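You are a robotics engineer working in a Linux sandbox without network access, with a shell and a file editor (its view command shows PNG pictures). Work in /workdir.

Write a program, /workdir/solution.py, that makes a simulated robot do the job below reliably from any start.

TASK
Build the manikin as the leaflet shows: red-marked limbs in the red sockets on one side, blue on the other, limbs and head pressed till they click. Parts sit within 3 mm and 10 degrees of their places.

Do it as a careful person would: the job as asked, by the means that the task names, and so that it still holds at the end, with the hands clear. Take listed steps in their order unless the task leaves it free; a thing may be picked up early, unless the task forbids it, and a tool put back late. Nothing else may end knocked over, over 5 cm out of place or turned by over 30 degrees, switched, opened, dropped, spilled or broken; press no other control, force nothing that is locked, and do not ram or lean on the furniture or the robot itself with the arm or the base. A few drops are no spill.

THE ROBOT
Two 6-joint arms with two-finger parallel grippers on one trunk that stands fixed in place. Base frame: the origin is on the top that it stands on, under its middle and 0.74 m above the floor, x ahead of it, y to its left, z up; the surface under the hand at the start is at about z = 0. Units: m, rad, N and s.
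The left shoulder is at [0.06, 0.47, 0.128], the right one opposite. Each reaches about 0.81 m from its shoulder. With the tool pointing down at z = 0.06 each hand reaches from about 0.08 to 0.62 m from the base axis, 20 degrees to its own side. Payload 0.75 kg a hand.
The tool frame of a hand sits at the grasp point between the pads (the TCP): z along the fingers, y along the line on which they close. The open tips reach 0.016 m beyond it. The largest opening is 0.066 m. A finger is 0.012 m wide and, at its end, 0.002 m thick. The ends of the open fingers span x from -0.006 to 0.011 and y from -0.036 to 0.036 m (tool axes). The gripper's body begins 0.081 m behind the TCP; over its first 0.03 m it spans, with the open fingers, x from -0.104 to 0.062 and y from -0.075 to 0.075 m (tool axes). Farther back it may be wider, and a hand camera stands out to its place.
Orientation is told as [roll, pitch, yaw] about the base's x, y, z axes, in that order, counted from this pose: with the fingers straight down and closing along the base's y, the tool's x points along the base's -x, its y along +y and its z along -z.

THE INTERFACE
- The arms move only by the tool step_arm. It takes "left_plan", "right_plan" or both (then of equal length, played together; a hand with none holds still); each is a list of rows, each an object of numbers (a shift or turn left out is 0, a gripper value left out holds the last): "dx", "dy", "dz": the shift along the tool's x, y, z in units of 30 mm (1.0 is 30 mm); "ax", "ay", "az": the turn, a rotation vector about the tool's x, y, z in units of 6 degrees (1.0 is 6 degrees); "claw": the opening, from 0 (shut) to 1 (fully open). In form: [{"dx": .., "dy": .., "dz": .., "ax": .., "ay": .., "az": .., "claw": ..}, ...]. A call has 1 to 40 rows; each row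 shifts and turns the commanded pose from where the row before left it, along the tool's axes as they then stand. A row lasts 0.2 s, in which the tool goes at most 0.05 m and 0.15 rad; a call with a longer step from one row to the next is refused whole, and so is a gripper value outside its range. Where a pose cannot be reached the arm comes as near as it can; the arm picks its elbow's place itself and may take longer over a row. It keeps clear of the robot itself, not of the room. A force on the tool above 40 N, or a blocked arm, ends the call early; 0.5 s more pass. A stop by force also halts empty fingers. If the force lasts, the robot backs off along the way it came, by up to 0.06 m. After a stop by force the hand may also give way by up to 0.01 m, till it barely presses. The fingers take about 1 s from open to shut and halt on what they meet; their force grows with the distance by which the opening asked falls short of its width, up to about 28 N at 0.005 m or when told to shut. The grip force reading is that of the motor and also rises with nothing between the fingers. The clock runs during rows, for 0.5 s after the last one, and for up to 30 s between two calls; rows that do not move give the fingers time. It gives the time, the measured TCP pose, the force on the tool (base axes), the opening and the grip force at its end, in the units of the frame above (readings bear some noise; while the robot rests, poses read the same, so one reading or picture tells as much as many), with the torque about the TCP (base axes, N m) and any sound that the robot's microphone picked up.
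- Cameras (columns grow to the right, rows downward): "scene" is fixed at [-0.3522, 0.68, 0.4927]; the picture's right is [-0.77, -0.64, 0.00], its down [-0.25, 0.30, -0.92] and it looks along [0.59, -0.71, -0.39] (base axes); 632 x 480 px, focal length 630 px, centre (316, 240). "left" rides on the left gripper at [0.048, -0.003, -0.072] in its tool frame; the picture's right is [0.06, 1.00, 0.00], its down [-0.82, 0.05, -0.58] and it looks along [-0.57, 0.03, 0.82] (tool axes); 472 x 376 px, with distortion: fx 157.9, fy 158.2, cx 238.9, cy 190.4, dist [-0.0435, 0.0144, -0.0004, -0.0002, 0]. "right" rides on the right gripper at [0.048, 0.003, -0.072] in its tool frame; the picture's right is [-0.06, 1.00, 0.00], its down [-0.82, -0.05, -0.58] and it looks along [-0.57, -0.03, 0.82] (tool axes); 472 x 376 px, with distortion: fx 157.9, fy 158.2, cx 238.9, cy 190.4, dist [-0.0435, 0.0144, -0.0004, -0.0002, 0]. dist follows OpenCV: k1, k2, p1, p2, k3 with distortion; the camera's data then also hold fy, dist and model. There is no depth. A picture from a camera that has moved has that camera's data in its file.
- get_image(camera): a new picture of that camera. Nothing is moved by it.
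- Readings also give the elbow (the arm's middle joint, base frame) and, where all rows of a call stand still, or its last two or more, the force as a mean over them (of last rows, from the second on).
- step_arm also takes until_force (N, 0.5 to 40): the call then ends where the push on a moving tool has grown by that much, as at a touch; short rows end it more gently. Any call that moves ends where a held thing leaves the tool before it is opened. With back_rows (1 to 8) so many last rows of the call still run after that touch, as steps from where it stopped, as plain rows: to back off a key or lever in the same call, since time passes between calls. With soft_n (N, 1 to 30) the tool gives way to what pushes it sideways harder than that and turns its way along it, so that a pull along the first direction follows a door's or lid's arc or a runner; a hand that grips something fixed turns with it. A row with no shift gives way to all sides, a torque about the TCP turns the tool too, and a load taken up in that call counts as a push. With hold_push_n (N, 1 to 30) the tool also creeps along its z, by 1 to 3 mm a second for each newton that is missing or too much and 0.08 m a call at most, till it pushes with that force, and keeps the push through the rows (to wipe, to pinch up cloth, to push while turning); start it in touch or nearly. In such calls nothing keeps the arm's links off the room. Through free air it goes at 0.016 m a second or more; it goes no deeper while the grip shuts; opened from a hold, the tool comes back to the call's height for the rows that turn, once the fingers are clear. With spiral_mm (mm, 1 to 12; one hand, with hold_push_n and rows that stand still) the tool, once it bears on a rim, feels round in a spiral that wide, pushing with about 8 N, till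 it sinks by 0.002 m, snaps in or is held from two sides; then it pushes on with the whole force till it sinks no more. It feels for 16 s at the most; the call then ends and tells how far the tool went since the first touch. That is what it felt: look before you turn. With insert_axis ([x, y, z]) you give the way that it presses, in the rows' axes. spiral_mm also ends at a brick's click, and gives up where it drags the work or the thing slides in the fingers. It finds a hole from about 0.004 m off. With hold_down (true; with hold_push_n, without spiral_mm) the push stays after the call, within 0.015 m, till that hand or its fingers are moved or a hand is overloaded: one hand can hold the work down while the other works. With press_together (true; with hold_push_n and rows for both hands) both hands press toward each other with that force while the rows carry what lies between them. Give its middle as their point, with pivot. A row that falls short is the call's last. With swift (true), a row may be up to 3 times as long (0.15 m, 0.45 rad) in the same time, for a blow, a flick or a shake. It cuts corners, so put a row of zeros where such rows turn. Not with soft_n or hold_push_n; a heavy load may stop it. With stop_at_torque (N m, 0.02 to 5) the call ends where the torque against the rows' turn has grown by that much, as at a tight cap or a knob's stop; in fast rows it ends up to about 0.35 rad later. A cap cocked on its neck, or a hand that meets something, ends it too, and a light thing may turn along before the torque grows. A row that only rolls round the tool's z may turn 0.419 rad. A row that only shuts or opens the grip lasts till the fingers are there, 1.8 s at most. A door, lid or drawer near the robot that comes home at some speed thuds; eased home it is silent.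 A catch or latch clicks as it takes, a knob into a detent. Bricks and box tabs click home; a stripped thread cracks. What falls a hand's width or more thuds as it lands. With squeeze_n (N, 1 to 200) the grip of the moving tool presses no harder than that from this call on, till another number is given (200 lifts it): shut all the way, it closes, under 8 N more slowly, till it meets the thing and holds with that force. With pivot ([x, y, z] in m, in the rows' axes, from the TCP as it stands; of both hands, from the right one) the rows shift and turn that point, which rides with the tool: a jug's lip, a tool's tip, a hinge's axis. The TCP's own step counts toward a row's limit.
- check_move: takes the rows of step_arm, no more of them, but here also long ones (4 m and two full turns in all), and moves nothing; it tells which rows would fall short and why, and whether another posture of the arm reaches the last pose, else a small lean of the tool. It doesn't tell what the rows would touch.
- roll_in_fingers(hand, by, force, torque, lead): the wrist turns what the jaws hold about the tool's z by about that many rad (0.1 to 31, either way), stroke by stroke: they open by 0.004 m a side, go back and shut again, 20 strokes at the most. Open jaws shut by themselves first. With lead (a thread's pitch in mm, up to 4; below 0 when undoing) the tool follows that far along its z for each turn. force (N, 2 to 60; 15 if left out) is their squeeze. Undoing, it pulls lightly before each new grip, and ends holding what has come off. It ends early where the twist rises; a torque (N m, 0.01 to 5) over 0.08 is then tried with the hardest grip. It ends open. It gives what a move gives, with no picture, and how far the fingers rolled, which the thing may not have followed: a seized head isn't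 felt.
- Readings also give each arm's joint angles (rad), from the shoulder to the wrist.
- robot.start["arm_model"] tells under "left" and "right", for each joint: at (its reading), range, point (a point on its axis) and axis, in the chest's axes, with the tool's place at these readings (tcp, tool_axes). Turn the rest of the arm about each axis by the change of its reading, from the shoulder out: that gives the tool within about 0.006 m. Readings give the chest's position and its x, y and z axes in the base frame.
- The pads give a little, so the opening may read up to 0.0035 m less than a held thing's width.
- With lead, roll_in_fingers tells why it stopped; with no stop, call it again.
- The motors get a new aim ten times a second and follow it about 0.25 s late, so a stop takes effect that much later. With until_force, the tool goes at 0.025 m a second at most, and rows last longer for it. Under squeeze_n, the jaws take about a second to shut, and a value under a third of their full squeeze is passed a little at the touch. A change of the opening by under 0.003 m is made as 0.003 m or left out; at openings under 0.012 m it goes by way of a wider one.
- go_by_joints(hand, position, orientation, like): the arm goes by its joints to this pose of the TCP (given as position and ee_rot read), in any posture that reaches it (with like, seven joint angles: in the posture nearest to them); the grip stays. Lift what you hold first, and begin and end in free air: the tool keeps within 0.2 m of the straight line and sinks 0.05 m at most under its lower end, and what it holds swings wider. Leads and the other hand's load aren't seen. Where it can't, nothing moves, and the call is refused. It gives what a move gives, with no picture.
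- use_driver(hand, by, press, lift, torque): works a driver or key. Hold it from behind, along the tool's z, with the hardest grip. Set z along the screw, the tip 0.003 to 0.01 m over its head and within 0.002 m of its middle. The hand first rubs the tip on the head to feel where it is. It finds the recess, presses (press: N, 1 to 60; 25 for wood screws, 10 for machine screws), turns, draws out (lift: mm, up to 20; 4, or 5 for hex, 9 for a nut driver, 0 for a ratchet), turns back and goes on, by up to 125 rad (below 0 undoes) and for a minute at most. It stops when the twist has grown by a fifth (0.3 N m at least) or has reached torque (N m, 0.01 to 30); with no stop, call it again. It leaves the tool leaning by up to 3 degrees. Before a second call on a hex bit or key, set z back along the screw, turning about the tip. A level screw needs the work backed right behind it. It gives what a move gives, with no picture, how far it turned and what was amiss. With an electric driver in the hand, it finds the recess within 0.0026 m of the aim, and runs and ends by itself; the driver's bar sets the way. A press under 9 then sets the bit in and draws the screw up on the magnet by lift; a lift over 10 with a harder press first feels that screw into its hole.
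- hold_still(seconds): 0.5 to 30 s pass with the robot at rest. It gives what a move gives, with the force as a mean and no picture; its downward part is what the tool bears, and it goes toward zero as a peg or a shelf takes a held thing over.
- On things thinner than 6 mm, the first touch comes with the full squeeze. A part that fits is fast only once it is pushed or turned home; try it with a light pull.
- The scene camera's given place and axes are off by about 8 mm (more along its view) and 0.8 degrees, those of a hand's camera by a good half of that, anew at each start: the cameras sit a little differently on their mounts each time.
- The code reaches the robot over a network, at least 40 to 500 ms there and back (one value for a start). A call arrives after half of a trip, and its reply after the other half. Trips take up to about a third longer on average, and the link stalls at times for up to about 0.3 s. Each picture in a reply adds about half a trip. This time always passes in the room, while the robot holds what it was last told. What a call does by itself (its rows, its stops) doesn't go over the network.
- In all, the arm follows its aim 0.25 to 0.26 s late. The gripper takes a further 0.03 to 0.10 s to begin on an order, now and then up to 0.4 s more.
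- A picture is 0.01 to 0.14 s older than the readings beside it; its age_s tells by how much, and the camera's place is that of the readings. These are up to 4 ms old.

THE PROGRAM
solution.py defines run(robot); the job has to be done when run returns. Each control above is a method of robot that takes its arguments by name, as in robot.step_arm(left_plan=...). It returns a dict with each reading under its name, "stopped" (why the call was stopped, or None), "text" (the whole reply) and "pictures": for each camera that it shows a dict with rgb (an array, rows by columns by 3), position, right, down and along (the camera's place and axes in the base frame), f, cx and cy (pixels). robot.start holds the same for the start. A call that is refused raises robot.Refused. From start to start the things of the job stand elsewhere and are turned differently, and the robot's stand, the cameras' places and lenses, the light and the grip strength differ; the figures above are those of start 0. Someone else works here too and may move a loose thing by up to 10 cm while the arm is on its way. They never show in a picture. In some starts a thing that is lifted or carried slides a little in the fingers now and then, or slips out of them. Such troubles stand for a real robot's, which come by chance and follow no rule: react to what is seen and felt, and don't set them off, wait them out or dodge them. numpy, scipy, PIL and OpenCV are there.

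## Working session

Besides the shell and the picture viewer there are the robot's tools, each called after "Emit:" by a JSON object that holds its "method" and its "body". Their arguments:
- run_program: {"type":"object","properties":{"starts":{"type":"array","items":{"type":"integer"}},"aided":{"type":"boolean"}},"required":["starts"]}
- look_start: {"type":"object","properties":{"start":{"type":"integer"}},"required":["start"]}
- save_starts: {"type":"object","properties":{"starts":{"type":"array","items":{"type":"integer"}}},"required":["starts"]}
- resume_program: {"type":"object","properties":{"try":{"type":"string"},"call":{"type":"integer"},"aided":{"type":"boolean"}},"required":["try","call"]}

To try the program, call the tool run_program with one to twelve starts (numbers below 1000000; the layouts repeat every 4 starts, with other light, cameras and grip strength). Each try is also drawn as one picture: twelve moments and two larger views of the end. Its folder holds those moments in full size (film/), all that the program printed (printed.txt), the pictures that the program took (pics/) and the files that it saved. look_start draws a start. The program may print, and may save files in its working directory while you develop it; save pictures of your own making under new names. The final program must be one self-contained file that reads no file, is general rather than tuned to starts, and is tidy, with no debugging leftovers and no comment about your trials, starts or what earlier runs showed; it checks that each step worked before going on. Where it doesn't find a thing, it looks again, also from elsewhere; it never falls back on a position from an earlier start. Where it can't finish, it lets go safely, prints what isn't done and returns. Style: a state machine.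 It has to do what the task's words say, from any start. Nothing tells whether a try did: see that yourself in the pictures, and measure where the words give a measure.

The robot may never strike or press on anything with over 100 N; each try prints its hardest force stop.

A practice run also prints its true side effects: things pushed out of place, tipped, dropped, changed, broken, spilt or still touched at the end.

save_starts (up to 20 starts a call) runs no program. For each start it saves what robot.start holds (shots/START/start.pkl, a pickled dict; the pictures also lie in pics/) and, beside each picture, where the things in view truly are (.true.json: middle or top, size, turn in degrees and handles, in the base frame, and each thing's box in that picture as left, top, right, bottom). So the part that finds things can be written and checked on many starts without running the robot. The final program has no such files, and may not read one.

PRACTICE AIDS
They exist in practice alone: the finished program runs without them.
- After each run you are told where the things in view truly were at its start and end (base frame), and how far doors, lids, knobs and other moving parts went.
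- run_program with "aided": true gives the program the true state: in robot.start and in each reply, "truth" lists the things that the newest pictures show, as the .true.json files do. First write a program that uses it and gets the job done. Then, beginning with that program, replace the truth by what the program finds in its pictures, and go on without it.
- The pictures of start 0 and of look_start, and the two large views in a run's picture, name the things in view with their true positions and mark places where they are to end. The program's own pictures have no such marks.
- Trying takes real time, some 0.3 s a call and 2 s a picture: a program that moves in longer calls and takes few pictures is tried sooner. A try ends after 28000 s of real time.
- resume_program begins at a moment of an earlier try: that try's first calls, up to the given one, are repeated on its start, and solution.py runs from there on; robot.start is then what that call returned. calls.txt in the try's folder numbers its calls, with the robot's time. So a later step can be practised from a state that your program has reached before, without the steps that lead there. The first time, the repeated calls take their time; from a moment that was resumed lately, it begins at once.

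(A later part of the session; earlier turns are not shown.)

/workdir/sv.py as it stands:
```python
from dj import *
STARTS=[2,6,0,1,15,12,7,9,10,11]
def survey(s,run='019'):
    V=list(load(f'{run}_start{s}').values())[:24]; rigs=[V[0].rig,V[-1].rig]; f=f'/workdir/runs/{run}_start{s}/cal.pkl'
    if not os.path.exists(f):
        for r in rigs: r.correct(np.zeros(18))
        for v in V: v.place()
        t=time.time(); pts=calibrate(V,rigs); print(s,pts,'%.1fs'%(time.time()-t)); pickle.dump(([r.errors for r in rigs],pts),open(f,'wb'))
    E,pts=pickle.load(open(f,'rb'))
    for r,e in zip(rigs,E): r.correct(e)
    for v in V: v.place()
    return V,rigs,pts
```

```bash
cd /workdir && cat src/10_geometry.py src/15_shapes.py src/17_models.py
```

```text
from collections import namedtuple
from copy import copy
from functools import lru_cache
from itertools import islice, product

import cv2
import numpy as np
from scipy import ndimage, sparse
from scipy.spatial import ConvexHull, cKDTree
from scipy.spatial.transform import Rotation

SIDES = ("left", "right")
DEG = np.pi / 180
UP = np.array([0.0, 0.0, 1.0])
TOOL_DOWN = np.diag([-1.0, 1.0, -1.0])


class Trouble(Exception):
    """A step that did not work."""


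# ---------------------------------------------------------------- geometry

def rot(vector):
    return cv2.Rodrigues(np.asarray(vector, float))[0]


def rotvec(matrix):
    return Rotation.from_matrix(matrix).as_rotvec()


def pose(position=(0, 0, 0), rotation=np.eye(3)):
    T = np.eye(4)
    T[:3, :3], T[:3, 3] = rotation, position
    return T


def flat_pose(x, y, z, yaw):
    return pose((x, y, z), rot(UP * yaw))


def inv(T):
    return np.linalg.inv(T)


def apply(T, points):
    return np.asarray(points) @ T[:3, :3].T + T[:3, 3]


def nudged(T, step):
    """T shifted by step[:3] and turned in its place by step[3:], in the outer frame."""
    return pose(T[:3, 3] + step[:3], rot(step[3:]) @ T[:3, :3])


def shifted(T, shift):
    return pose(T[:3, 3] + shift, T[:3, :3])


def gap(A, B):
    """The step that nudges B onto A."""
    return np.r_[A[:3, 3] - B[:3, 3], rotvec(A[:3, :3] @ B[:3, :3].T)]


def between(A, B, share):
    return nudged(A, share * gap(B, A))


def norm(vectors):
    return np.linalg.norm(vectors, axis=-1)


def unit(vectors):
    vectors = np.asarray(vectors, float)
    return vectors / np.maximum(norm(vectors), 1e-12)[..., None]


def wrap(angle):
    return (angle + np.pi) % (2 * np.pi) - np.pi


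def bearing(vector):
    return np.arctan2(vector[1], vector[0])


def tilt_of(T):
    return np.arccos(np.clip(T[2, 2], -1, 1))


def aim(heading, tilt, roll=0.0):
    """Tool axes with the fingers swung from straight down towards a heading."""
    return Rotation.from_euler("xyz", [roll, -tilt, heading]).as_matrix() @ TOOL_DOWN


def axes_matrix(axes):
    u, _, vt = np.linalg.svd(np.array(axes, float).T)
    return u @ vt


class Chain:
    """Kinematics of one arm, in the base frame."""

    def __init__(self, start, side):
        model = start["arm_model"][side]
        chest = pose(np.round(start["chest position"], 3), axes_matrix(start["chest axes"]))
        self.used = [i for i, axis in enumerate(model["axis"]) if any(axis)]
        at, axis, point, limits = (np.array(model[key])[self.used]
                                   for key in ("at", "axis", "point", "range"))
        self.at, self.limits = at, limits
        self.axes, self.points = unit(axis) @ chest[:3, :3].T, apply(chest, point)
        self.tool = chest @ pose(model["tcp"], axes_matrix(model["tool_axes"]))
        self.upright = self.forward(np.zeros(6))

    def changed(self, zeros, motion):
        """The chain with these angles added to all readings, and moved as a whole."""
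        chain = copy(self)
        chain.at, chain.tool = self.at - zeros, motion @ self.tool
        chain.axes, chain.points = self.axes @ motion[:3, :3].T, apply(motion, self.points)
        return chain

    def forward(self, q):
        """The tool's pose, and a point on each joint's axis with that axis."""
        R, t = np.eye(3), np.zeros(3)
        points, axes = np.empty((6, 3)), np.empty((6, 3))
        for i in range(6):
            points[i], axes[i] = R @ self.points[i] + t, R @ self.axes[i]
            R = R @ rot(self.axes[i] * (q[i] - self.at[i]))
            t = points[i] - R @ self.points[i]
        return pose(t, R) @ self.tool, points, axes

    def jacobian(self, q):
        T, points, axes = self.forward(q)
        return T, np.vstack([np.cross(axes, T[:3, 3] - points).T, axes.T])

    def solve(self, target, q):
        """Joint angles near q that reach the target, or None."""
        for _ in range(30):
            T, J = self.jacobian(q)
            error = gap(target, T)
            if np.abs(error).max() < 2e-5:
                return q
            step = np.linalg.solve(J.T @ J + 1e-5 * np.eye(6), J.T @ error)
            q = q + step * min(1.0, 0.4 / np.abs(step).max())
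        return None

    def postures(self, target):
        """Roughly the joint angles that reach the target with the elbow up, for both ways of the wrist."""
        tool, points, axes = self.upright
        wrist = target[:3, 3] - norm(tool[:3, 3] - points[4]) * target[:3, 2] - points[1]
        upper, fore, span = norm(points[2] - points[1]), norm(points[4] - points[2]), norm(wrist)
        if not 0.1 < span < upper + fore:
            return []
        lean = np.arctan2(norm(wrist[:2]), wrist[2])
        upper_lean = lean - np.arccos((upper ** 2 + span ** 2 - fore ** 2) / (2 * upper * span))
        fore_lean = lean + np.arccos((fore ** 2 + span ** 2 - upper ** 2) / (2 * fore * span))
        shoulder = upper_lean - np.arctan2(*(points[2] - points[1])[[0, 2]])
        R = (rot(UP * bearing(wrist)) @ rot((0, fore_lean, 0))).T @ target[:3, :3]
        roll, bend, spin = bearing(R[:, 2]), np.arccos(np.clip(R[2, 2], -1, 1)), np.arctan2(R[2, 1], -R[2, 0])
        signs = np.sign(axes.sum(1))
        return [wrap(signs * (bearing(wrist), shoulder, fore_lean - shoulder, roll + flip, bend * np.cos(flip), spin + flip))
                for flip in (0, np.pi)]


# ---------------------------------------------------------------- convex solids

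class Solid:
    """A convex body of one material."""

    def __init__(self, vertices, material):
        self.vertices, self.material = np.asarray(vertices, float), material
        hull = ConvexHull(self.vertices)
        self.facets, self.volume = hull.equations, hull.volume
        self.planes = self.facets[np.unique(self.facets.round(6), axis=0, return_index=True)[1]]
        this, corner = np.nonzero(hull.neighbors > np.arange(len(self.facets))[:, None])
        self.edge_facets = np.c_[this, hull.neighbors[this, corner]]
        self.edges = np.c_[hull.simplices[this, (corner + 1) % 3], hull.simplices[this, (corner + 2) % 3]]
        self.middle = (self.vertices.min(0) + self.vertices.max(0)) / 2
        self.radius = norm(self.vertices - self.middle).max()

    def distance(self, points):
        """A lower bound of the distance of each point; below zero inside."""
        return (points @ self.planes[:, :3].T + self.planes[:, 3]).max(-1)

    def outline(self, eye, spacing):
        """Points on the outline seen from the eye, an angle of spacing apart, with outward normals."""
        front = (self.facets[:, :3] @ eye + self.facets[:, 3] > 0)[self.edge_facets]
        ends = self.edges[front[:, 0] != front[:, 1]]
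        a, b = self.vertices[ends[:, 0]], self.vertices[ends[:, 1]]
        normals = np.cross(unit(a - eye), unit(b - eye))
        spans = norm(normals) / spacing
        normals = unit(normals) * np.sign((normals * (a - self.vertices.mean(0))).sum(1))[:, None]
        total = np.cumsum(spans)
        marks = np.arange(0.5, spans.sum())
        k = np.searchsorted(total, marks)
        share = ((total[k] - marks) / spans[k])[:, None]
        return a[k] + share * (b[k] - a[k]), normals[k]

    def entry(self, eye, directions):
        """How far each unit ray from the eye runs till it enters; infinite if it misses."""
        out = np.full(len(directions), np.inf)
        near = np.flatnonzero(norm(np.cross(directions, self.middle - eye)) < self.radius)
        if len(near):
            slope = directions[near] @ self.planes[:, :3].T + 1e-12
            run = -(self.planes[:, :3] @ eye + self.planes[:, 3]) / slope
            enter, leave = np.where(slope < 0, run, 0).max(1), np.where(slope > 0, run, np.inf).min(1)
            out[near] = np.where(enter < leave, enter, np.inf)
        return out

    @lru_cache(200)
    def surface(self, spacing):
        """Points that cover the surface."""
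        a, b = self.vertices[self.edges[:, 0]], self.vertices[self.edges[:, 1]]
        shares = np.linspace(0, 1, int(norm(b - a).max() / spacing) + 2)[:, None, None]
        axes = [np.arange(low, high + spacing, spacing) for low, high in zip(self.vertices.min(0), self.vertices.max(0))]
        grid = np.stack(np.meshgrid(*axes), -1).reshape(-1, 3)
        heights = grid @ self.planes[:, :3].T + self.planes[:, 3]
        depth = heights.max(1)
        skin = (grid - depth[:, None] * self.planes[heights.argmax(1), :3])[(depth <= 0) & (depth > -spacing)]
        points = np.vstack([(a + shares * (b - a)).reshape(-1, 3), skin])
        return points[np.unique(np.round(points / spacing), axis=0, return_index=True)[1]]


def loft(rings, at=(0, 0, 0), sides=24):
    """Vertices of a stack of ellipses, each given as (z, radius) or (z, x radius, y radius)."""
    turn = np.arange(sides) * 2 * np.pi / sides
    return np.vstack([np.c_[ring[1] * np.cos(turn), ring[-1] * np.sin(turn), np.full(sides, ring[0])]
                      for ring in rings]) + at


def block(slices, at=(0, 0, 0)):
    """Vertices of a stack of rectangles, each given as (z, half length in x, half length in y)."""
    return np.array([(i * x, j * y, z) for z, x, y in slices for i in (-1, 1) for j in (-1, 1)], float) + at


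def ball(centre, radius):
    return loft([(radius * np.sin(a), radius * np.cos(a)) for a in np.linspace(-80, 80, 9) * DEG], centre, 18)


def barrel(start, end, rings):
    """Vertices of a loft along the line from start to end; a ring's z is its share of that line."""
    line = np.subtract(end, start)
    z = unit(line)
    x = unit(np.cross([0, 1, 0], z))
    body = loft([(ring[0] * norm(line), *ring[1:]) for ring in rings], sides=18)
    return body @ np.array([x, np.cross(z, x), z]) + start


# ---------------------------------------------------------------- the shapes of the job, in millimetres
# A part's frame has x towards the manikin's blue side, y towards its back and z up.

def solids(*pieces):
    return [Solid(np.asarray(vertices) / 1000, material) for vertices, material in pieces]


def patch(x, y, z, half_x, half_y):
    return block([(z - 0.1, half_x, half_y), (z + 0.1, half_x, half_y)], (x, y, 0))


def disc(x, y, z, *radii):
    return loft([(z - 0.1, *radii), (z + 0.1, *radii)], (x, y, 0), 18)


def cuboid(x, y, z):
    return [(a, b, c) for a in x for b in y for c in z]


def peg(half_x, half_y, length):
    return block([(0, half_x, half_y), (1 - length, half_x, half_y), (-length, half_x - 1, half_y - 1)])


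def foot():
    turns = np.linspace(0, np.pi / 2, 4)
    return [(side * (8.5 - radius + (radius - inset) * np.cos(a)), y + way * (radius - inset) * np.sin(a), z)
            for y, way, radius in ((-13.2, -1, 6.8), (8.4, 1, 5.6)) for side in (-1, 1) for a in turns
            for z, inset in ((0, 1.2), (1.2, 0), (7.5, 0), (8.7, 1.2))]


def leg_shape(ankle, knee, hip, colour):
    return solids((peg(5.1, 9, 12), "wood"), (foot(), "wood"),
                  (ball(ankle, 6.6), "wood"), (ball(knee, 8.5), "wood"), (ball(hip, 10.9), "wood"),
                  (barrel(ankle, knee, [(0.06, 6), (0.35, 8.5), (0.68, 10.1), (0.92, 8.5)]), "wood"),
                  (barrel(knee, hip, [(0.08, 8.6), (0.35, 10.9), (0.68, 12.7), (0.88, 10.8)]), "wood"),
                  (disc(0, -11.1, 8.8, 4.4), colour))


def arm_shape(shoulder, elbow, wrist, tip, colour):
    return solids((peg(3.3, 3.9, 14.5), "wood"), (loft([(0, 6.9), (4.8, 6.9)], sides=18), colour),
                  (ball(shoulder, 9.5), "wood"), (ball(elbow, 6.4), "wood"), (ball(wrist, 5), "wood"),
                  (barrel(shoulder, elbow, [(0.15, 7.1), (0.38, 8.1), (0.65, 7.3), (0.93, 5.9)]), "wood"),
                  (barrel(elbow, wrist, [(0.07, 5.9), (0.3, 7.3), (0.62, 6.4), (0.94, 4.6)]), "wood"),
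                  (barrel(wrist, tip, [(0.1, 4.1), (0.45, 6.9), (1, 3.2)]), "wood"))


def holder_shape(post):
    return solids((block([(0, 75, 35), (20, 75, 35)]), "holder"),
                  (block([(20, 8.8, 11.9), (105, 8.8, 11.9)], (post, 0, 0)), "holder"))


SHAPES = {
    "stand": solids((loft([(0, 69.9), (16.5, 69.9), (19.5, 66.9)], sides=48), "base"),
                    (loft([(19.5, 3.2), (154, 3.2)], sides=12), "metal"),
                    (loft([(154, 5.7), (160, 5.7)], sides=18), "metal"),
                    (block([(160, 2.5, 2.5), (295, 2.5, 2.5), (297, 1.2, 1.2)]), "metal"),
                    (patch(-19.4, -4.5, 19.5, 4.8, 8.8), "hole"), (patch(34.1, -12.6, 19.5, 4.8, 8.8), "hole"),
                    (disc(-18.8, -37.7, 19.5, 5), "red"), (disc(33.8, -45.9, 19.5, 5), "blue")),
    "leaflet": solids((cuboid((-210, 210), (-97, 97), [0]) + cuboid((-210, 210), (50, 60), [265]), "paper")),
    "red holder": holder_shape(-40),
    "blue holder": holder_shape(40),
    "red leg": leg_shape((0, 5.9, 14.6), (0.4, 2.9, 72.1), (0.7, 3.5, 127.9), "red"),
    "blue leg": leg_shape((-0.1, 6.2, 15.3), (-4.3, -6.4, 74.5), (-15.7, 12.9, 128.4), "blue"),
    "pelvis": solids((loft([(0, 28.1, 18), (4.5, 32.3, 20.2), (17.6, 31, 19.4), (32, 23.8, 14.8)]), "wood"),
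                     (patch(0, 0, 32, 2.5, 2.5), "hole")),
    "waist": solids((loft([(0, 12.8), (4.7, 16.6), (9, 17.3), (13.3, 16.6), (18, 12.8)]), "wood"),
                    (disc(0, 0, 18, 3.3), "hole")),
    "chest": solids((loft([(0, 24.5, 12.2), (16, 33.8, 17.2), (30.5, 40.1, 20.6), (43, 43.4, 21.5)]), "wood"),
                    (loft([(43, 20.8, 20.7), (50, 21, 19.6), (55, 18.1, 16.7), (58, 9.1, 9.8)]), "wood"),
                    (disc(-33.1, 0, 43, 8.8, 11), "red"), (disc(33.1, 0, 43, 8.8, 11), "blue"), (patch(0, 0, 58, 2.5, 2.5), "hole"),
                    (patch(-33.1, 0, 43, 3.3, 4.4), "hole"), (patch(33.1, 0, 43, 3.3, 4.4), "hole")),
    "neck": solids((loft([(0, 8.3), (2.7, 9.9), (12.3, 10.1), (15, 8.8)]), "wood"), (disc(0, 0, 15, 3.3), "hole")),
    "head": solids((loft([(0, 10.3), (5, 13.4), (13, 15.8), (22, 16.4), (30, 14.8), (36, 10.3), (40, 2.4)]), "wood")),
    "red arm": arm_shape((-2, -0.8, 9.8), (-50.3, -0.3, 30.8), (-60.9, 0.1, 76.7), (-58.6, -0.4, 103.5), "red"),
    "blue arm": arm_shape((8.5, -1.7, 9.6), (52.7, 1.1, -17), (48.9, -10.1, -63.5), (46.2, -17.3, -88.8), "blue"),
}

# The hand in its tool frame; a finger as it stands when shut, on the side of +y.
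FINGER = solids((cuboid((-0.5, 10), (0.5, 2.5), [16]) + cuboid((-20, 21), (5.5, 22), [-41]), "robot"),
                (cuboid((-20, 21), (5.5, 22), [-41]) + cuboid((-27, 32), (7, 25), (-52, -62))
                 + cuboid((-20, 23), (7, 25), [-81]), "robot"))
PALM = solids((cuboid((-22, 26), (-75, 75), (-105, -80)), "robot"),
              (cuboid((-38, 31), (-28, 28), (-165, -90)), "robot"),
              (cuboid((-106, -38), (-22, 22), (-140, -84)), "robot"))
HAND_CAMERA = solids((cuboid((26, 62), (-12, 12), (-92, -68)), "robot"))
TRUNK = solids((loft([(0, 48), (55, 48), (110, 38)]), "robot"),
               (barrel((0, 0, 80), (-260, 0, 700), [(0, 24), (1, 24)]), "robot"))


class Thing:
    """Solids that move as one, and where they are believed to be."""

    def __init__(self, name, shape, where=pose(), spacing=0.004):
        self.name, self.solids, self.pose, self.spacing = name, shape, where, spacing

    @property
    def corners(self):
        return np.vstack([solid.vertices for solid in self.solids])

    @property
    def middle(self):
        return (self.corners.min(0) + self.corners.max(0)) / 2

    @property
    def radius(self):
        return norm(self.corners - self.middle).max()

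    def at(self, where):
        return Thing(self.name, self.solids, where, self.spacing)

    def distance(self, points):
        local = apply(inv(self.pose), points)
        return np.min([solid.distance(local) for solid in self.solids], 0)

    def skin(self):
        """Points all over it, in its own frame."""
        return np.vstack([solid.surface(self.spacing) for solid in self.solids])


def joined(thing, others):
    """The thing with the others as parts of it."""
    parts = [Solid(apply(inv(thing.pose) @ other.pose, solid.vertices), solid.material) for other in others for solid in other.solids]
    return Thing(thing.name, thing.solids + parts, thing.pose)


def finger_poses(opening):
    return [pose((0, sign * opening / 2, 0), np.diag([1, sign, 1])) for sign in (1, -1)]


def hand_things(tool, opening):
    return [Thing("finger", FINGER, tool @ T, 0.008) for T in finger_poses(opening)] + [Thing("palm", PALM, tool, 0.012)]
```

```bash
cd /workdir && cat src/20_camera.py src/25_fit.py
```

```text
# ---------------------------------------------------------------- pictures and calibration

# How far a rig may be from what is told: each joint's zero, the camera on its mount, and the arm's foot on the table.
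RIG_SPREAD = np.r_[[2 * DEG] * 6, [0.005] * 3, [0.6 * DEG] * 3, [0.002] * 3, [0.25 * DEG] * 3]


class Rig:
    """An arm with its camera: what the readings say, and how the truth differs from that."""

    def __init__(self, start, side):
        self.side = side
        self.chain = Chain(start, side)
        self.told_mount = inv(self.chain.tool) @ told_pose(start["pictures"][side])
        self.limits = self.chain.limits + (0.06, -0.06)
        self.limits[2, 0] = 0.55        # the elbow stays bent
        self.cast = np.zeros(2)         # the tint of the light and the camera
        self.correct(np.zeros_like(RIG_SPREAD))

    def correct(self, errors):
        self.errors = errors
        self.mount = nudged(self.told_mount, errors[6:12])
        self.motion = nudged(pose(self.chain.points[1]), errors[12:]) @ pose(-self.chain.points[1])
        self.true = self.chain.changed(errors[:6], self.motion)

    def tool(self, q):
        return self.true.forward(q)[0]

    def solve(self, target, near):
        """The joint readings at which the tool truly is at the target, or None; no joint goes farther past a limit."""
        q = self.true.solve(target, near)
        return q if q is not None and self.excess(q) <= self.excess(near) else None

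    def excess(self, q):
        return np.abs(q - np.clip(q, *self.limits.T)).max()

    def postures(self, target):
        return [q for q in (q - self.errors[:6] for q in self.chain.postures(inv(self.motion) @ target)) if not self.excess(q)]

    def camera_jacobian(self, q):
        """How the camera's pose changes with the errors."""
        T, points, axes = self.true.forward(q)
        eye, R = (T @ self.mount)[:3, 3], T[:3, :3]
        J = np.zeros((6, len(self.errors)))
        J[:3, :6], J[3:, :6] = np.cross(axes, eye - points).T, axes.T
        J[:3, 6:9], J[3:, 9:12] = R, R
        J[:, 12:], J[:3, 15:] = np.eye(6), np.cross(np.eye(3), eye - self.chain.points[1]).T
        return J


def told_pose(picture):
    return pose(picture["position"], axes_matrix([picture[k] for k in ("right", "down", "along")]))


class View:
    """One picture of a hand camera."""

    def __init__(self, picture, rig, q, opening):
        self.rig, self.opening = rig, opening
        self.rgb = np.asarray(picture["rgb"], np.uint8)
        self.size = np.array(self.rgb.shape[1::-1])
        self.focal = np.array([picture["f"], picture.get("fy", picture["f"])])
        self.centre = np.array([picture["cx"], picture["cy"]]) - 0.5
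        self.dist = np.array(picture.get("dist", np.zeros(5)), float)
        exact = rig.chain.solve(told_pose(picture) @ inv(rig.told_mount), q)
        self.q = q if exact is None else exact
        red, green, blue = np.moveaxis(self.rgb.astype(np.float32), -1, 0)
        self.colour = np.dstack([(red + green + blue) / 3, 1.5 * (red - green), green - blue])
        self.maps, self.other_arm = {}, []
        self.place()

    def place(self):
        self.tool = self.rig.tool(self.q)
        self.pose = self.tool @ self.rig.mount
        self.fingers = hand_things(self.tool, self.opening)[:2]

    def pixels(self, points):
        """Pixel places of points given in the camera's frame."""
        depth = np.maximum(points[..., 2], 0.2 * norm(points[..., :2]) + 1e-6)
        x, y = points[..., 0] / depth, points[..., 1] / depth
        k1, k2, p1, p2, k3 = self.dist
        r = x * x + y * y
        s = np.minimum(r, 4.0)
        radial = 1 + s * (k1 + s * (k2 + s * k3))
        return np.stack([x * radial + 2 * p1 * x * y + p2 * (r + 2 * x * x),
                         y * radial + 2 * p2 * x * y + p1 * (r + 2 * y * y)], -1) * self.focal + self.centre

    def project(self, points):
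        return self.pixels(apply(inv(self.pose), points))

    def contains(self, points, margin=5):
        local = apply(inv(self.pose), points)
        pixels = self.pixels(local)
        return (local[..., 2] > 0.01) & (pixels > margin).all(-1) & (pixels < self.size - 1 - margin).all(-1)

    def rays(self, pixels):
        """Directions of pixels in the camera's frame."""
        flat = ((np.asarray(pixels, float) - self.centre) / self.focal).reshape(-1, 1, 2)
        flat = cv2.undistortPoints(flat, np.eye(3), self.dist)[:, 0]
        return unit(np.c_[flat, np.ones(len(flat))])


def finger_outlines(view):
    """The outlines of the hand's own fingers in its picture."""
    to_camera = inv(view.rig.mount)
    return [cv2.convexHull(view.pixels(apply(to_camera @ T, solid.surface(0.008))).astype(np.float32))[:, 0]
            for T in finger_poses(view.opening) for solid in FINGER]


def find_features(view):
    mask = np.full(view.rgb.shape[:2], 255, np.uint8)
    for corners in finger_outlines(view):
        cv2.fillConvexPoly(mask, np.round(corners).astype(np.int32), 0)
    mask = cv2.erode(mask, np.ones((17, 17), np.uint8))
    sift = cv2.SIFT_create(1200, contrastThreshold=0.012, enable_precise_upscale=True)
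    points, looks = sift.detectAndCompute(cv2.cvtColor(view.rgb, cv2.COLOR_RGB2GRAY), mask)
    if len(points) < 10:
        return None
    pixels = np.array([point.pt for point in points])
    return pixels, view.rays(pixels), np.sqrt(looks / looks.sum(1, keepdims=True))


def match_features(first, second, baseline, slack):
    """Index pairs of features that look alike and whose rays, given in the base frame, miss each other by less than an angle."""
    (rays, looks), (other_rays, other_looks) = first, second
    planes = unit(np.cross(baseline, rays))
    meeting = (np.abs(planes @ other_rays.T) < slack) & (other_rays @ baseline < (rays @ baseline)[:, None] + slack)
    likeness = np.where(meeting, looks @ other_looks.T, 0.7)
    best = likeness.argmax(1)
    top = -np.partition(-likeness, 1, axis=1)[:, :2]
    mutual = likeness.argmax(0)[best] == np.arange(len(best))
    i = np.flatnonzero(mutual & (1 - top[:, 0] < 0.5 * (1 - top[:, 1])))
    return zip(i, best[i])


def feature_tracks(views, features, slack):
    """Sightings of points that show in several views: view index, point index, pixel, ray."""
    parent = {}

    def root(key):
        while parent.setdefault(key, key) != key:
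            key = parent[key]
        return key

    turned = [(rays @ view.pose[:3, :3].T, looks) for view, (_, rays, looks) in zip(views, features)]
    for i, view in enumerate(views):
        for j, other in enumerate(views[:i]):
            if view.pose[:3, 2] @ other.pose[:3, 2] > 0.2:
                for a, b in match_features(turned[i], turned[j], unit((other.pose - view.pose)[:3, 3]), slack):
                    parent[root((i, a))] = root((j, b))
    groups = {}
    for key in list(parent):
        groups.setdefault(root(key), []).append(key)
    tracks = [g for g in groups.values() if 3 <= len(g) == len({i for i, _ in g})]
    return [np.array(column) for column in zip(*[
        (i, n, features[i][0][k], features[i][1][k]) for n, track in enumerate(tracks) for i, k in track])]


def calibrate(views, rigs):
    """Finds the rigs' errors from features that show in several views; gives the number of sightings that fit."""
    found = [(view, features) for view, features in zip(views, map(find_features, views)) if features]
    views, features, count = [view for view, _ in found], [features for _, features in found], 0
    for slack, scales in ((0.2, (16, 8, 4, 2, 1, 0.5)), (0.015, (1, 0.5, 0.4))):
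        sightings = feature_tracks(views, features, slack)
        count = adjust(views, rigs, sightings, scales) if sightings else 0
    return count


def adjust(views, rigs, sightings, scales):
    """Bundle adjustment, forgiving misses of ever fewer pixels."""
    seen_by, point, pixels, rays = sightings
    cameras = np.array([view.pose for view in views])
    n_views, n_points, n_seen = len(views), point.max() + 1, len(point)
    first = np.unique(point, return_index=True)[1]
    anchors = cameras[seen_by[first], :3, 3]
    directions = np.einsum("nij,nj->ni", cameras[seen_by[first], :3, :3], rays[first])
    groups = [np.flatnonzero(seen_by == i) for i in range(n_views)]

    def misses(offsets):
        local = np.einsum("nji,nj->ni", cameras[seen_by, :3, :3], offsets)
        out = np.empty((n_seen, 2))
        for view, group in zip(views, groups):
            out[group] = view.pixels(local[group]) - pixels[group]
        return out

    def offsets_at(nearness):
        return directions[point] + nearness[point, None] * (anchors[point] - cameras[seen_by, :3, 3])

    trials = np.array([0.1, 0.3, 0.6, 1, 1.5, 2, 3, 4, 6, 8])
    costs = [np.bincount(point, np.minimum(norm(misses(offsets_at(np.full(n_points, t)))), 40)) for t in trials]
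    nearness = trials[np.argmin(costs, 0)]

    size = len(RIG_SPREAD)
    n_free = 6 * n_views + size * len(rigs)
    wobble = np.r_[[0.0003] * 3, [0.06 * DEG] * 3]
    spread = np.tile(RIG_SPREAD, len(rigs))
    lines = np.arange(2 * n_seen).reshape(-1, 2, 1)

    def blocks(values, index, width):
        places = index[:, None, None] * values.shape[2] + np.arange(values.shape[2])
        line, place = np.broadcast_arrays(lines, places)
        return sparse.csr_matrix((values.ravel(), (line.ravel(), place.ravel())), (2 * n_seen, width))

    for scale in np.repeat(scales, 4):
        offsets = offsets_at(nearness)
        miss = misses(offsets)
        weight = (norm(miss) < 5 * scale) / np.sqrt(1 + (norm(miss) / scale) ** 2) / 0.4
        slope = np.stack([misses(offsets + 1e-6 * e) - miss for e in np.eye(3)], -1) * 1e6 * weight[:, None, None]
        across = unit(np.cross(directions, [0.3, 0.2, 1.0]))
        across = np.stack([across, np.cross(directions, across)], -1)
        baseline = anchors[point] - cameras[seen_by, :3, 3]
        A = blocks(np.concatenate([-slope * nearness[point, None, None], np.cross(slope, offsets[:, None])], -1),
                   seen_by, n_free)
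        B = blocks(slope @ np.concatenate([across[point], baseline[..., None]], -1), point, 3 * n_points)
        residual = (miss * weight[:, None]).ravel()
        D = (B.T @ B + sparse.diags(np.tile([9, 9, 0.25], n_points))).tobsr((3, 3))
        D.data = np.linalg.inv(D.data)
        AB = A.T @ B
        H = (A.T @ A - AB @ D @ AB.T).toarray()
        g = A.T @ residual - AB @ (D @ (B.T @ residual))

        ties, slack = np.zeros((6 * n_views, n_free)), np.zeros(6 * n_views)
        for i, view in enumerate(views):
            rows, at = slice(6 * i, 6 * i + 6), 6 * n_views + size * rigs.index(view.rig)
            ties[rows, rows] = np.diag(1 / wobble)
            ties[rows, at:at + size] = -view.rig.camera_jacobian(view.q) / wobble[:, None]
            slack[rows] = gap(cameras[i], view.pose) / wobble
        H += ties.T @ ties + np.diag(np.r_[np.zeros(6 * n_views), spread ** -2])
        g += ties.T @ slack + np.r_[np.zeros(6 * n_views), np.concatenate([r.errors for r in rigs]) / spread ** 2]

        step = -np.linalg.solve(H, g)
        moves = -(D @ (B.T @ residual + AB.T @ step)).reshape(-1, 3)
        directions = directions + np.einsum("nij,nj->ni", across, moves[:, :2])
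        nearness = np.clip(nearness + moves[:, 2], -0.1, 15)
        for rig, change in zip(rigs, step[6 * n_views:].reshape(-1, size)):
            rig.correct(rig.errors + change)
        for i, view in enumerate(views):
            cameras[i] = nudged(cameras[i], step[6 * i:6 * i + 6])
            view.place()
    return int((norm(misses(offsets_at(nearness))) < 1).sum())


# ---------------------------------------------------------------- fitting shapes to pictures

# Colour of each material as log(red / green) and log(green / blue), then the spread of each.
COLOURS = {"wood": (0.14, 0.27, 0.11, 0.15), "holder": (0.27, 0.34, 0.15, 0.18), "base": (0.29, 0.21, 0.15, 0.14),
           "metal": (0.01, 0.05, 0.1, 0.1), "paper": (0.08, 0.14, 0.09, 0.12)}
TABLE_COLOUR = (-0.10, 0.15)
VIEW_SPREAD = np.r_[[0.0007] * 3, [0.12 * DEG] * 3]       # how well a camera's pose is known
Fit = namedtuple("Fit", "pose score count")
FITS = 0.15     # the share of an outline that lies on edges if the thing is there


def spread_of(shift, height, lean, turn):
    """A pose's uncertainty, from millimetres sideways and up, and degrees of lean and turn."""
    return np.r_[np.array([shift, shift, height]) / 1000, np.array([lean, lean, turn]) * DEG]


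def tints(view):
    """For each pixel its red value, and its log(red / green) and log(green / blue) without the camera's cast."""
    rgb = cv2.GaussianBlur(view.rgb.astype(np.float32), (0, 0), 0.6)
    return rgb[..., 0], *np.moveaxis(-np.diff(np.log(rgb + 10)) - view.rig.cast.astype(np.float32), -1, 0)


def likeness(view, material):
    """For each pixel, from 0 to 1, how much it looks like the material."""
    if material not in view.maps:
        red, a, b = tints(view)
        if material in COLOURS:
            a0, b0, sa, sb = COLOURS[material]
            rich = np.clip(np.minimum((330 - red) / 200, red / 60), 0.3, 1)       # colours pale in glare and in the dark
            like = np.exp(-0.25 * ((((a - rich * a0) / sa) ** 2 + ((b - rich * b0) / sb) ** 2) / (0.3 + 0.7 * rich) ** 2) ** 2)
        else:
            like = {"red": 2.5 * (a - b - 0.1), "blue": 0.4 - 2 * (a + b), "hole": 0.9 * (4.9 - np.log(red + 10)),
                    "table": (a < -0.04) & (b > 0.04) & (red > 35)}[material]
        view.maps[material] = np.clip(like, 0, 1).astype(np.float32)
    return view.maps[material]


def sample(image, pixels):
    pixels = np.asarray(pixels, np.float32)
    return cv2.remap(image, pixels[..., 0], pixels[..., 1], cv2.INTER_LINEAR, borderMode=cv2.BORDER_REPLICATE)


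def visible_outline(view, thing, scene, spacing=2.5):
    """The outline that should show in the view: points and normals in the thing's frame, and solid numbers."""
    pixel = 1 / view.focal[0]
    eye = apply(inv(thing.pose), view.pose[:3, 3])
    pieces = [solid.outline(eye, spacing * pixel) for solid in thing.solids]
    points, normals = (np.vstack(column) for column in zip(*pieces))
    index = np.concatenate([np.full(len(piece[0]), i) for i, piece in enumerate(pieces)])
    keep = view.contains(apply(thing.pose, points))
    points, normals, index = points[keep], normals[keep], index[keep]
    materials = np.array([solid.material for solid in thing.solids])[index]
    depth, rays = norm(points - eye), unit(points - eye)
    keep = np.ones(len(points), bool)
    for other in scene + view.fingers + view.other_arm:
        T = inv(other.pose) @ thing.pose
        origin = apply(T, eye)
        beside, within = (unit(rays + k * pixel * normals) @ T[:3, :3].T for k in (1.5, -1.5))
        for i, solid in enumerate(other.solids):
            live = keep & ~((index == i) & (other is thing))
            run = solid.entry(origin, beside[live])
            hidden = np.where(materials[live] == solid.material, np.isfinite(run), run < depth[live] - 0.004)
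            keep[live] = ~hidden & (solid.entry(origin, within[live]) > depth[live] - 0.004)
    return points[keep], normals[keep], index[keep]


def find_edges(view, points, normals, materials, reach):
    """Edges along the normal of each outline point: its pixel and normal, their offsets and merits."""
    pixels = view.project(points)
    local = view.project(points + 1e-4 * np.cross(normals, unit(points - view.pose[:3, 3]))) - pixels
    along = unit(local)
    across = along[:, ::-1] * (1, -1)
    across *= np.sign(((view.project(points + 1e-4 * normals) - pixels) * across).sum(1))[:, None]
    steps = np.arange(-reach - 2, reach + 2.1, 0.5)
    line = pixels[:, None] + steps[:, None] * across[:, None]
    strips = [sample(view.colour, line + k * along[:, None]) for k in (-1, 0, 1)]
    colour = sum(strips) / 3
    slope = norm(colour[:, 2:] - colour[:, :-2]) / (colour[:, 1:-1, 0] + 25)
    skew = (norm(strips[2] - strips[0]) / (colour[..., 0] + 25))[:, 4:-4]
    like = np.empty(line.shape[:2], np.float32)
    for material in set(materials):
        like[materials == material] = sample(likeness(view, material), line[materials == material])
    before, here, after = slope[:, 2:-4], slope[:, 3:-3], slope[:, 4:-2]
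    inside, outside = np.maximum(like[:, :-8], like[:, 2:-6]), like[:, 8:]
    merit = ((here >= before) & (here > after)) * here / (here + 0.08) * np.clip(inside - 0.7 * outside, 0, 1)
    merit /= 1 + (1.5 * skew / (here + 1e-6)) ** 2
    merit *= 0.6 / (merit.max(1, keepdims=True) + 0.1)      # a faint edge counts if it has no rival
    offsets = steps[4:-4] + 0.25 * np.clip((after - before) / np.maximum(2 * here - before - after, 1e-6), -1, 1)
    return pixels, across, offsets, merit


def pick_edges(offsets, merit, moved, width):
    """The likeliest edge of each line once the outline has moved: its distance and weight."""
    distance = offsets - moved[:, None]
    vote = merit * np.exp(-0.5 * (distance / width) ** 2)
    rows, best = np.arange(len(vote)), vote.argmax(1)
    return distance[rows, best], vote[rows, best]


def outline_lines(view, thing, scene, reach):
    """For the thing's outline in a view: how each point moves with the thing, and the edges across it."""
    points, normals, index = visible_outline(view, thing, scene)
    if len(points) < 4:
        return None
    points, normals = apply(thing.pose, points), normals @ thing.pose[:3, :3].T
    materials = np.array([solid.material for solid in thing.solids])[index]
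    pixels, across, offsets, merit = find_edges(view, points, normals, materials, reach)
    slope = np.stack([((view.project(points + 1e-6 * e) - pixels) * across).sum(1) * 1e6 for e in np.eye(3)], 1)
    return points, slope, offsets, merit


def fit(guesses, views, scene, widths=(3, 1.5, 1, 0.8), focus=None):
    """Lays the outlines of things on their edges, while each view may give a little.

    A guess is a thing, the spread of its pose, and the point (in its frame) about which it may turn.
    The outline near the focus counts most.
    Gives for each its new pose, the share of its outline that lies on edges, and that outline's number of points.
    """
    things, views = [guess[0].at(guess[0].pose) for guess in guesses], [copy(view) for view in views]
    spread = np.concatenate([guess[1] for guess in guesses] + [VIEW_SPREAD] * len(views))
    drift = np.zeros(len(spread))
    for turn, width in enumerate(widths):
        reach, columns = int(3 * width + 7) if turn == 0 else 6, []
        pivots = [apply(thing.pose, guess[2]) for thing, guess in zip(things, guesses)]
        for (i, thing), (k, view) in product(enumerate(things), enumerate(views, len(things))):
            lines = outline_lines(view, thing, scene + things, reach)
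            if lines:
                points, slope = lines[:2]
                J = np.zeros((len(points), len(spread)))
                J[:, 6 * i:6 * i + 6] = np.c_[slope, np.cross(points - pivots[i], slope)]
                J[:, 6 * k:6 * k + 6] = -np.c_[slope, np.cross(points - view.pose[:3, 3], slope)]
                stress = np.ones(len(J)) if focus is None else 0.5 + 3 * np.exp(-(norm(points - focus) / 0.016) ** 2)
                columns.append((J, *lines[2:], stress, np.full(len(J), i)))
        if not columns:
            return [Fit(guess[0].pose, 0.0, 0) for guess in guesses]
        J, offsets, merit, stress, owner = (np.concatenate(column) for column in zip(*columns))
        step = np.zeros(len(spread))
        if turn == 0:
            for i in set(owner):
                own = slice(6 * i, 6 * i + 6)
                step[own] = best_guess(J[owner == i, own], merit[owner == i], spread[own], reach)
            width = width / 1.5
        for _ in range(5):
            distance, weight = pick_edges(offsets, merit, J @ step, width)
            weight = weight * stress
            step = step + np.linalg.solve((J.T * weight) @ J + np.diag(spread ** -2.0),
                                          J.T @ (weight * distance) - (drift + step) / spread ** 2)
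        drift += step
        for body, pivot, change in zip(things + views, pivots + [view.pose[:3, 3] for view in views], step.reshape(-1, 6)):
            body.pose = nudged(pose(pivot), change) @ pose(-pivot) @ body.pose
    votes = pick_edges(offsets, merit, J @ step, 1.0)[1]
    return [Fit(thing.pose, votes[owner == i].sum() / (np.sum(owner == i) + 5), np.sum(owner == i)) for i, thing in enumerate(things)]


def search(guess, views, scene, wide):
    """Fits one thing from many first poses within a wide spread, and gives the best fit."""
    thing, spread, pivot = guess
    pivot, fits = pose(apply(thing.pose, pivot)), []
    for step in [np.zeros(6)] + [sign * 1.3 * axis for axis in np.diag(wide)[wide > spread] for sign in (1, -1)]:
        start = thing.at(nudged(pivot, step) @ inv(pivot) @ thing.pose)
        fits.append(fit([(start, *guess[1:])], views, scene, (3, 2, 1))[0])
    return max(fits, key=lambda found: found.score - 0.004 * np.sum((gap(found.pose @ inv(thing.pose) @ pivot, pivot) / wide) ** 2))


def best_guess(J, merit, spread, reach):
    """Of many random steps within the spread, the one that puts most of the outline near edges."""
    some = slice(None, None, max(1, len(J) // 400))
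    steps = np.random.default_rng(0).normal(size=(1500, 6)) * np.linspace(0, 1.3, 1500)[:, None]
    places = np.arange(merit.shape[1])
    votes = (merit[some, :, None] * np.exp(-0.5 * ((places[:, None] - places) / 3) ** 2)).max(1)
    columns = np.round(2 * ((steps * spread) @ J[some].T + reach)).astype(int) + 1
    gains = np.pad(votes, ((0, 0), (1, 1)))[np.arange(len(votes)), np.clip(columns, 0, len(places) + 1)].mean(1)
    return steps[np.argmax(gains - 0.002 * (steps ** 2).sum(1))] * spread
```

```bash
cd /workdir && cat src/27_find.py tf.py
```

```text
# ---------------------------------------------------------------- finding things on the table

CELL = 0.005
FIELD = np.array([(-0.2, -0.5, CELL), (0.68, 0.5, 0.16)])       # corners of the space that is searched
YAWS = {"leaflet": range(-140, -39, 2), "pelvis": range(-180, 0, 8), "waist": [0], "head": [0], "neck": [0]}


def free_pixels(view):
    """1 where the picture is not filled by the hand's own fingers."""
    mask = np.ones(view.rgb.shape[:2], np.float32)
    for corners in finger_outlines(view):
        cv2.fillConvexPoly(mask, np.round(corners).astype(np.int32), 0)
    return mask


def measure_cast(views):
    """The tint of one camera's views, from the colour of the table."""
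    points = np.mgrid[0:0.4:0.01, -0.35:0.35:0.01, 0:1].reshape(3, -1).T
    logs = []
    for view in views:
        x, y = np.round(view.project(points[view.contains(points)])).astype(int).T
        logs.append(np.log(view.rgb[y, x][free_pixels(view)[y, x] > 0] + 10.0))
    colours = -np.diff(np.vstack(logs))
    return np.median(colours[colours[:, 0] < np.quantile(colours[:, 0], 0.8)], 0) - TABLE_COLOUR


def has_moved(thing, view, scene):
    """Whether the table shows where the foot of a thing should be."""
    solid = max(thing.solids, key=lambda solid: solid.volume)
    points = solid.surface(0.004)
    points = points[apply(thing.pose, points)[:, 2] < 0.025]
    points = points[::1 + len(points) // 300]
    outward = unit((points @ solid.planes[:, :3].T + solid.planes[:, 3] > -0.001) @ solid.planes[:, :3])
    points = apply(thing.pose, points - 0.005 * outward)
    points = points[view.contains(points) & (norm(points - view.pose[:3, 3]) < 0.6)]
    points = points[unhidden(view.pose[:3, 3], points, scene + hand_things(view.tool, view.opening) + view.other_arm)]
    return len(points) > 30 and sample(likeness(view, "table"), view.project(points)[None]).mean() > 0.06


def agreement(views, points):
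    """For a 2-D array of points, the share of the views in which each looks wooden, red and blue."""
    total = np.zeros((*points.shape[:2], 4), np.float32)
    for view in views:
        wooden = np.max([likeness(view, material) for material in ("wood", "holder", "base")], 0)
        layers = np.dstack([wooden, likeness(view, "red"), likeness(view, "blue"), np.ones_like(wooden)]) * free_pixels(view)[..., None]
        for rows in (slice(first, first + 16) for first in range(0, len(points), 16)):
            local = apply(inv(view.pose), points[rows]).astype(np.float32)
            weights = np.maximum(unit(local)[..., 2:] - 0.3, 0) / norm(local)[..., None] ** 2
            total[rows] += cv2.remap(layers, view.pixels(local).astype(np.float32), None, cv2.INTER_LINEAR) * weights
    return total[..., :3] / (total[..., 3:] + 1.5)


def marks_merit(thing, views):
    """From -1 to 1, how much more the coloured marks of a thing show their own colour than the other."""
    merits = [sign * np.subtract(*agreement(views, apply(thing.pose, [0.8 * solid.vertices + 0.2 * solid.middle]))[0, :, 1:].T).mean()
              for solid in thing.solids for sign, colour in ((1, "red"), (-1, "blue")) if solid.material == colour]
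    return np.mean(merits) if merits else 0.0


def probes(thing):
    """Points in and around a thing, the first of them low and deep; for each a layer of the field, its value and a weight."""
    corners = apply(thing.pose, thing.corners)
    low, high = np.maximum(corners.min(0) - 0.012, (-1, -1, CELL)), np.minimum(corners.max(0) + 0.012, (1, 1, FIELD[1, 2] - CELL))
    strength = 0.94
    if thing.name == "leaflet":     # paper looks half like wood, and only its lower front is seen from all round
        high, strength = np.minimum(high, (1, -0.07, 0.015)), 0.6
    points = np.random.default_rng(0).uniform(low, high, (4000, 3))
    points = points[np.abs(thing.distance(points)) < 0.015][:300]
    points = points[np.argsort(thing.distance(points) + 0.2 * points[:, 2])]
    eyes = (low + high) / 2 + loft([(0.45, 0.1), (0.35, 0.3)], sides=7) - (0, 0.3 * (strength < 0.9), 0)
    covered = strength * np.mean([~unhidden(eye, 2 * points - eye, [thing]) for eye in eyes], 0)
    groups = [(points, np.zeros(len(points), int), covered, np.full(len(points), 1 / len(points) / covered.var()))]
    groups += [(apply(thing.pose, [solid.middle]), [layer], [1.0], [0.1]) for solid in thing.solids
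               for layer, colour in ((1, "red"), (2, "blue")) if solid.material == colour]
    return [np.concatenate(column) for column in zip(*groups)]


class Field:
    """What the views agree on, cell by cell."""

    def __init__(self, views):
        self.views, self.scene = views, []
        self.points = np.stack(np.meshgrid(*[np.arange(low, high, CELL) for low, high in FIELD.T], indexing="ij"), -1, dtype=np.float32)
        self.values = agreement(views, self.points.reshape(len(self.points), -1, 3)).reshape(self.points.shape)

    def claim(self, thing):
        """Leaves what a thing fills out of later searches."""
        for points, values in zip(self.points, self.values):
            cells = (values[..., 0] > 0.25) & (norm(points - apply(thing.pose, thing.middle)) < thing.radius + 0.01)
            if cells.any():
                values[cells] *= (thing.distance(points[cells]) > 0.005)[:, None]
        self.scene.append(thing)

    def guesses(self, thing, yaws):
        """Poses that suit a thing that is shifted and turned on the table, each with its misfit; the best come first."""
        points, layers, values, weights = probes(thing)
        anchor = points[0] * (1, 1, 0)
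        cells = np.argwhere(self.values[:, :, round(points[0, 2] / CELL) - 1, 0] > 0.55 * values[0])
        strides = np.array(self.values.strides) // self.values.itemsize
        offsets = [np.round((points - anchor) @ rot(UP * yaw).T / CELL - UP).astype(int) @ strides[:3] + layers for yaw in yaws]
        misfits = np.array([np.concatenate([(self.values.take(some[:, None] + offset, mode="clip") - values) ** 2 @ weights
                                            for some in np.array_split(cells @ strides[:2], 20)]) for offset in offsets])
        turns = np.array([rot(UP * yaw) @ (apply(thing.pose, thing.middle) - anchor) for yaw in yaws])
        middles = FIELD[0, :2] + CELL * cells + turns[:, None, :2]
        while misfits.min(initial=np.inf) < np.inf:
            turn, cell = np.unravel_index(misfits.argmin(), misfits.shape)
            yield misfits[turn, cell], flat_pose(*(FIELD[0, :2] + CELL * cells[cell]), 0, yaws[turn]) @ pose(-anchor) @ thing.pose
            misfits[(norm(middles - middles[turn, cell]) < 0.03) & (np.cos(yaws - yaws[turn]) > -0.3)[:, None]] = np.inf

    def views_of(self, thing):
        """The nearest views that show a thing."""
        middle = apply(thing.pose, [thing.middle])
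        views = [view for view in self.views
                 if view.contains(middle, 15)[0] and unhidden(view.pose[:3, 3], middle, view.fingers + self.scene)[0]]
        return sorted(views, key=lambda view: norm(view.pose[:3, 3] - middle[0]))[:8]

    def find(self, thing):
        """The best fit of a thing that rests on the table as it is posed, but anywhere."""
        best = Fit(thing.pose, 0.0, 0)
        for _, where in islice(self.guesses(thing, np.array(YAWS.get(thing.name, range(0, 360, 8))) * DEG), 4):
            views = self.views_of(thing.at(where))
            found = fit([(thing.at(where), spread_of(3, 0.7, 0.01, 5), thing.middle)], views, [], (2, 1, 0.8))[0]
            found = found._replace(score=found.score + 0.2 * marks_merit(thing.at(found.pose), views))
            best = max(best, found, key=lambda fit: fit.score)
        return best
from sv import *
from col import world4
for s in STARTS[int(sys.argv[1])::2]:
    V,rigs,pts=survey(s); W=world4(s)
    for r in rigs: r.cast=measure_cast([v for v in V if v.rig is r])
    class R: start=pickle.load(open(f'shots/{s}/start.pkl','rb'))
    j=Job(R); t=time.time(); m=j.locate(V)
    print(s,m,'%.0fs'%(time.time()-t),*['%s %.2f %.0f/%.0f|'%(n[:3],f.score,norm(gap(f.pose,W[n].pose)[:3])*1e3,0 if YAWS.get(n)==[0] else norm(gap(f.pose,W[n].pose)[3:])/DEG) for n,f in j.fits.items()])
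```

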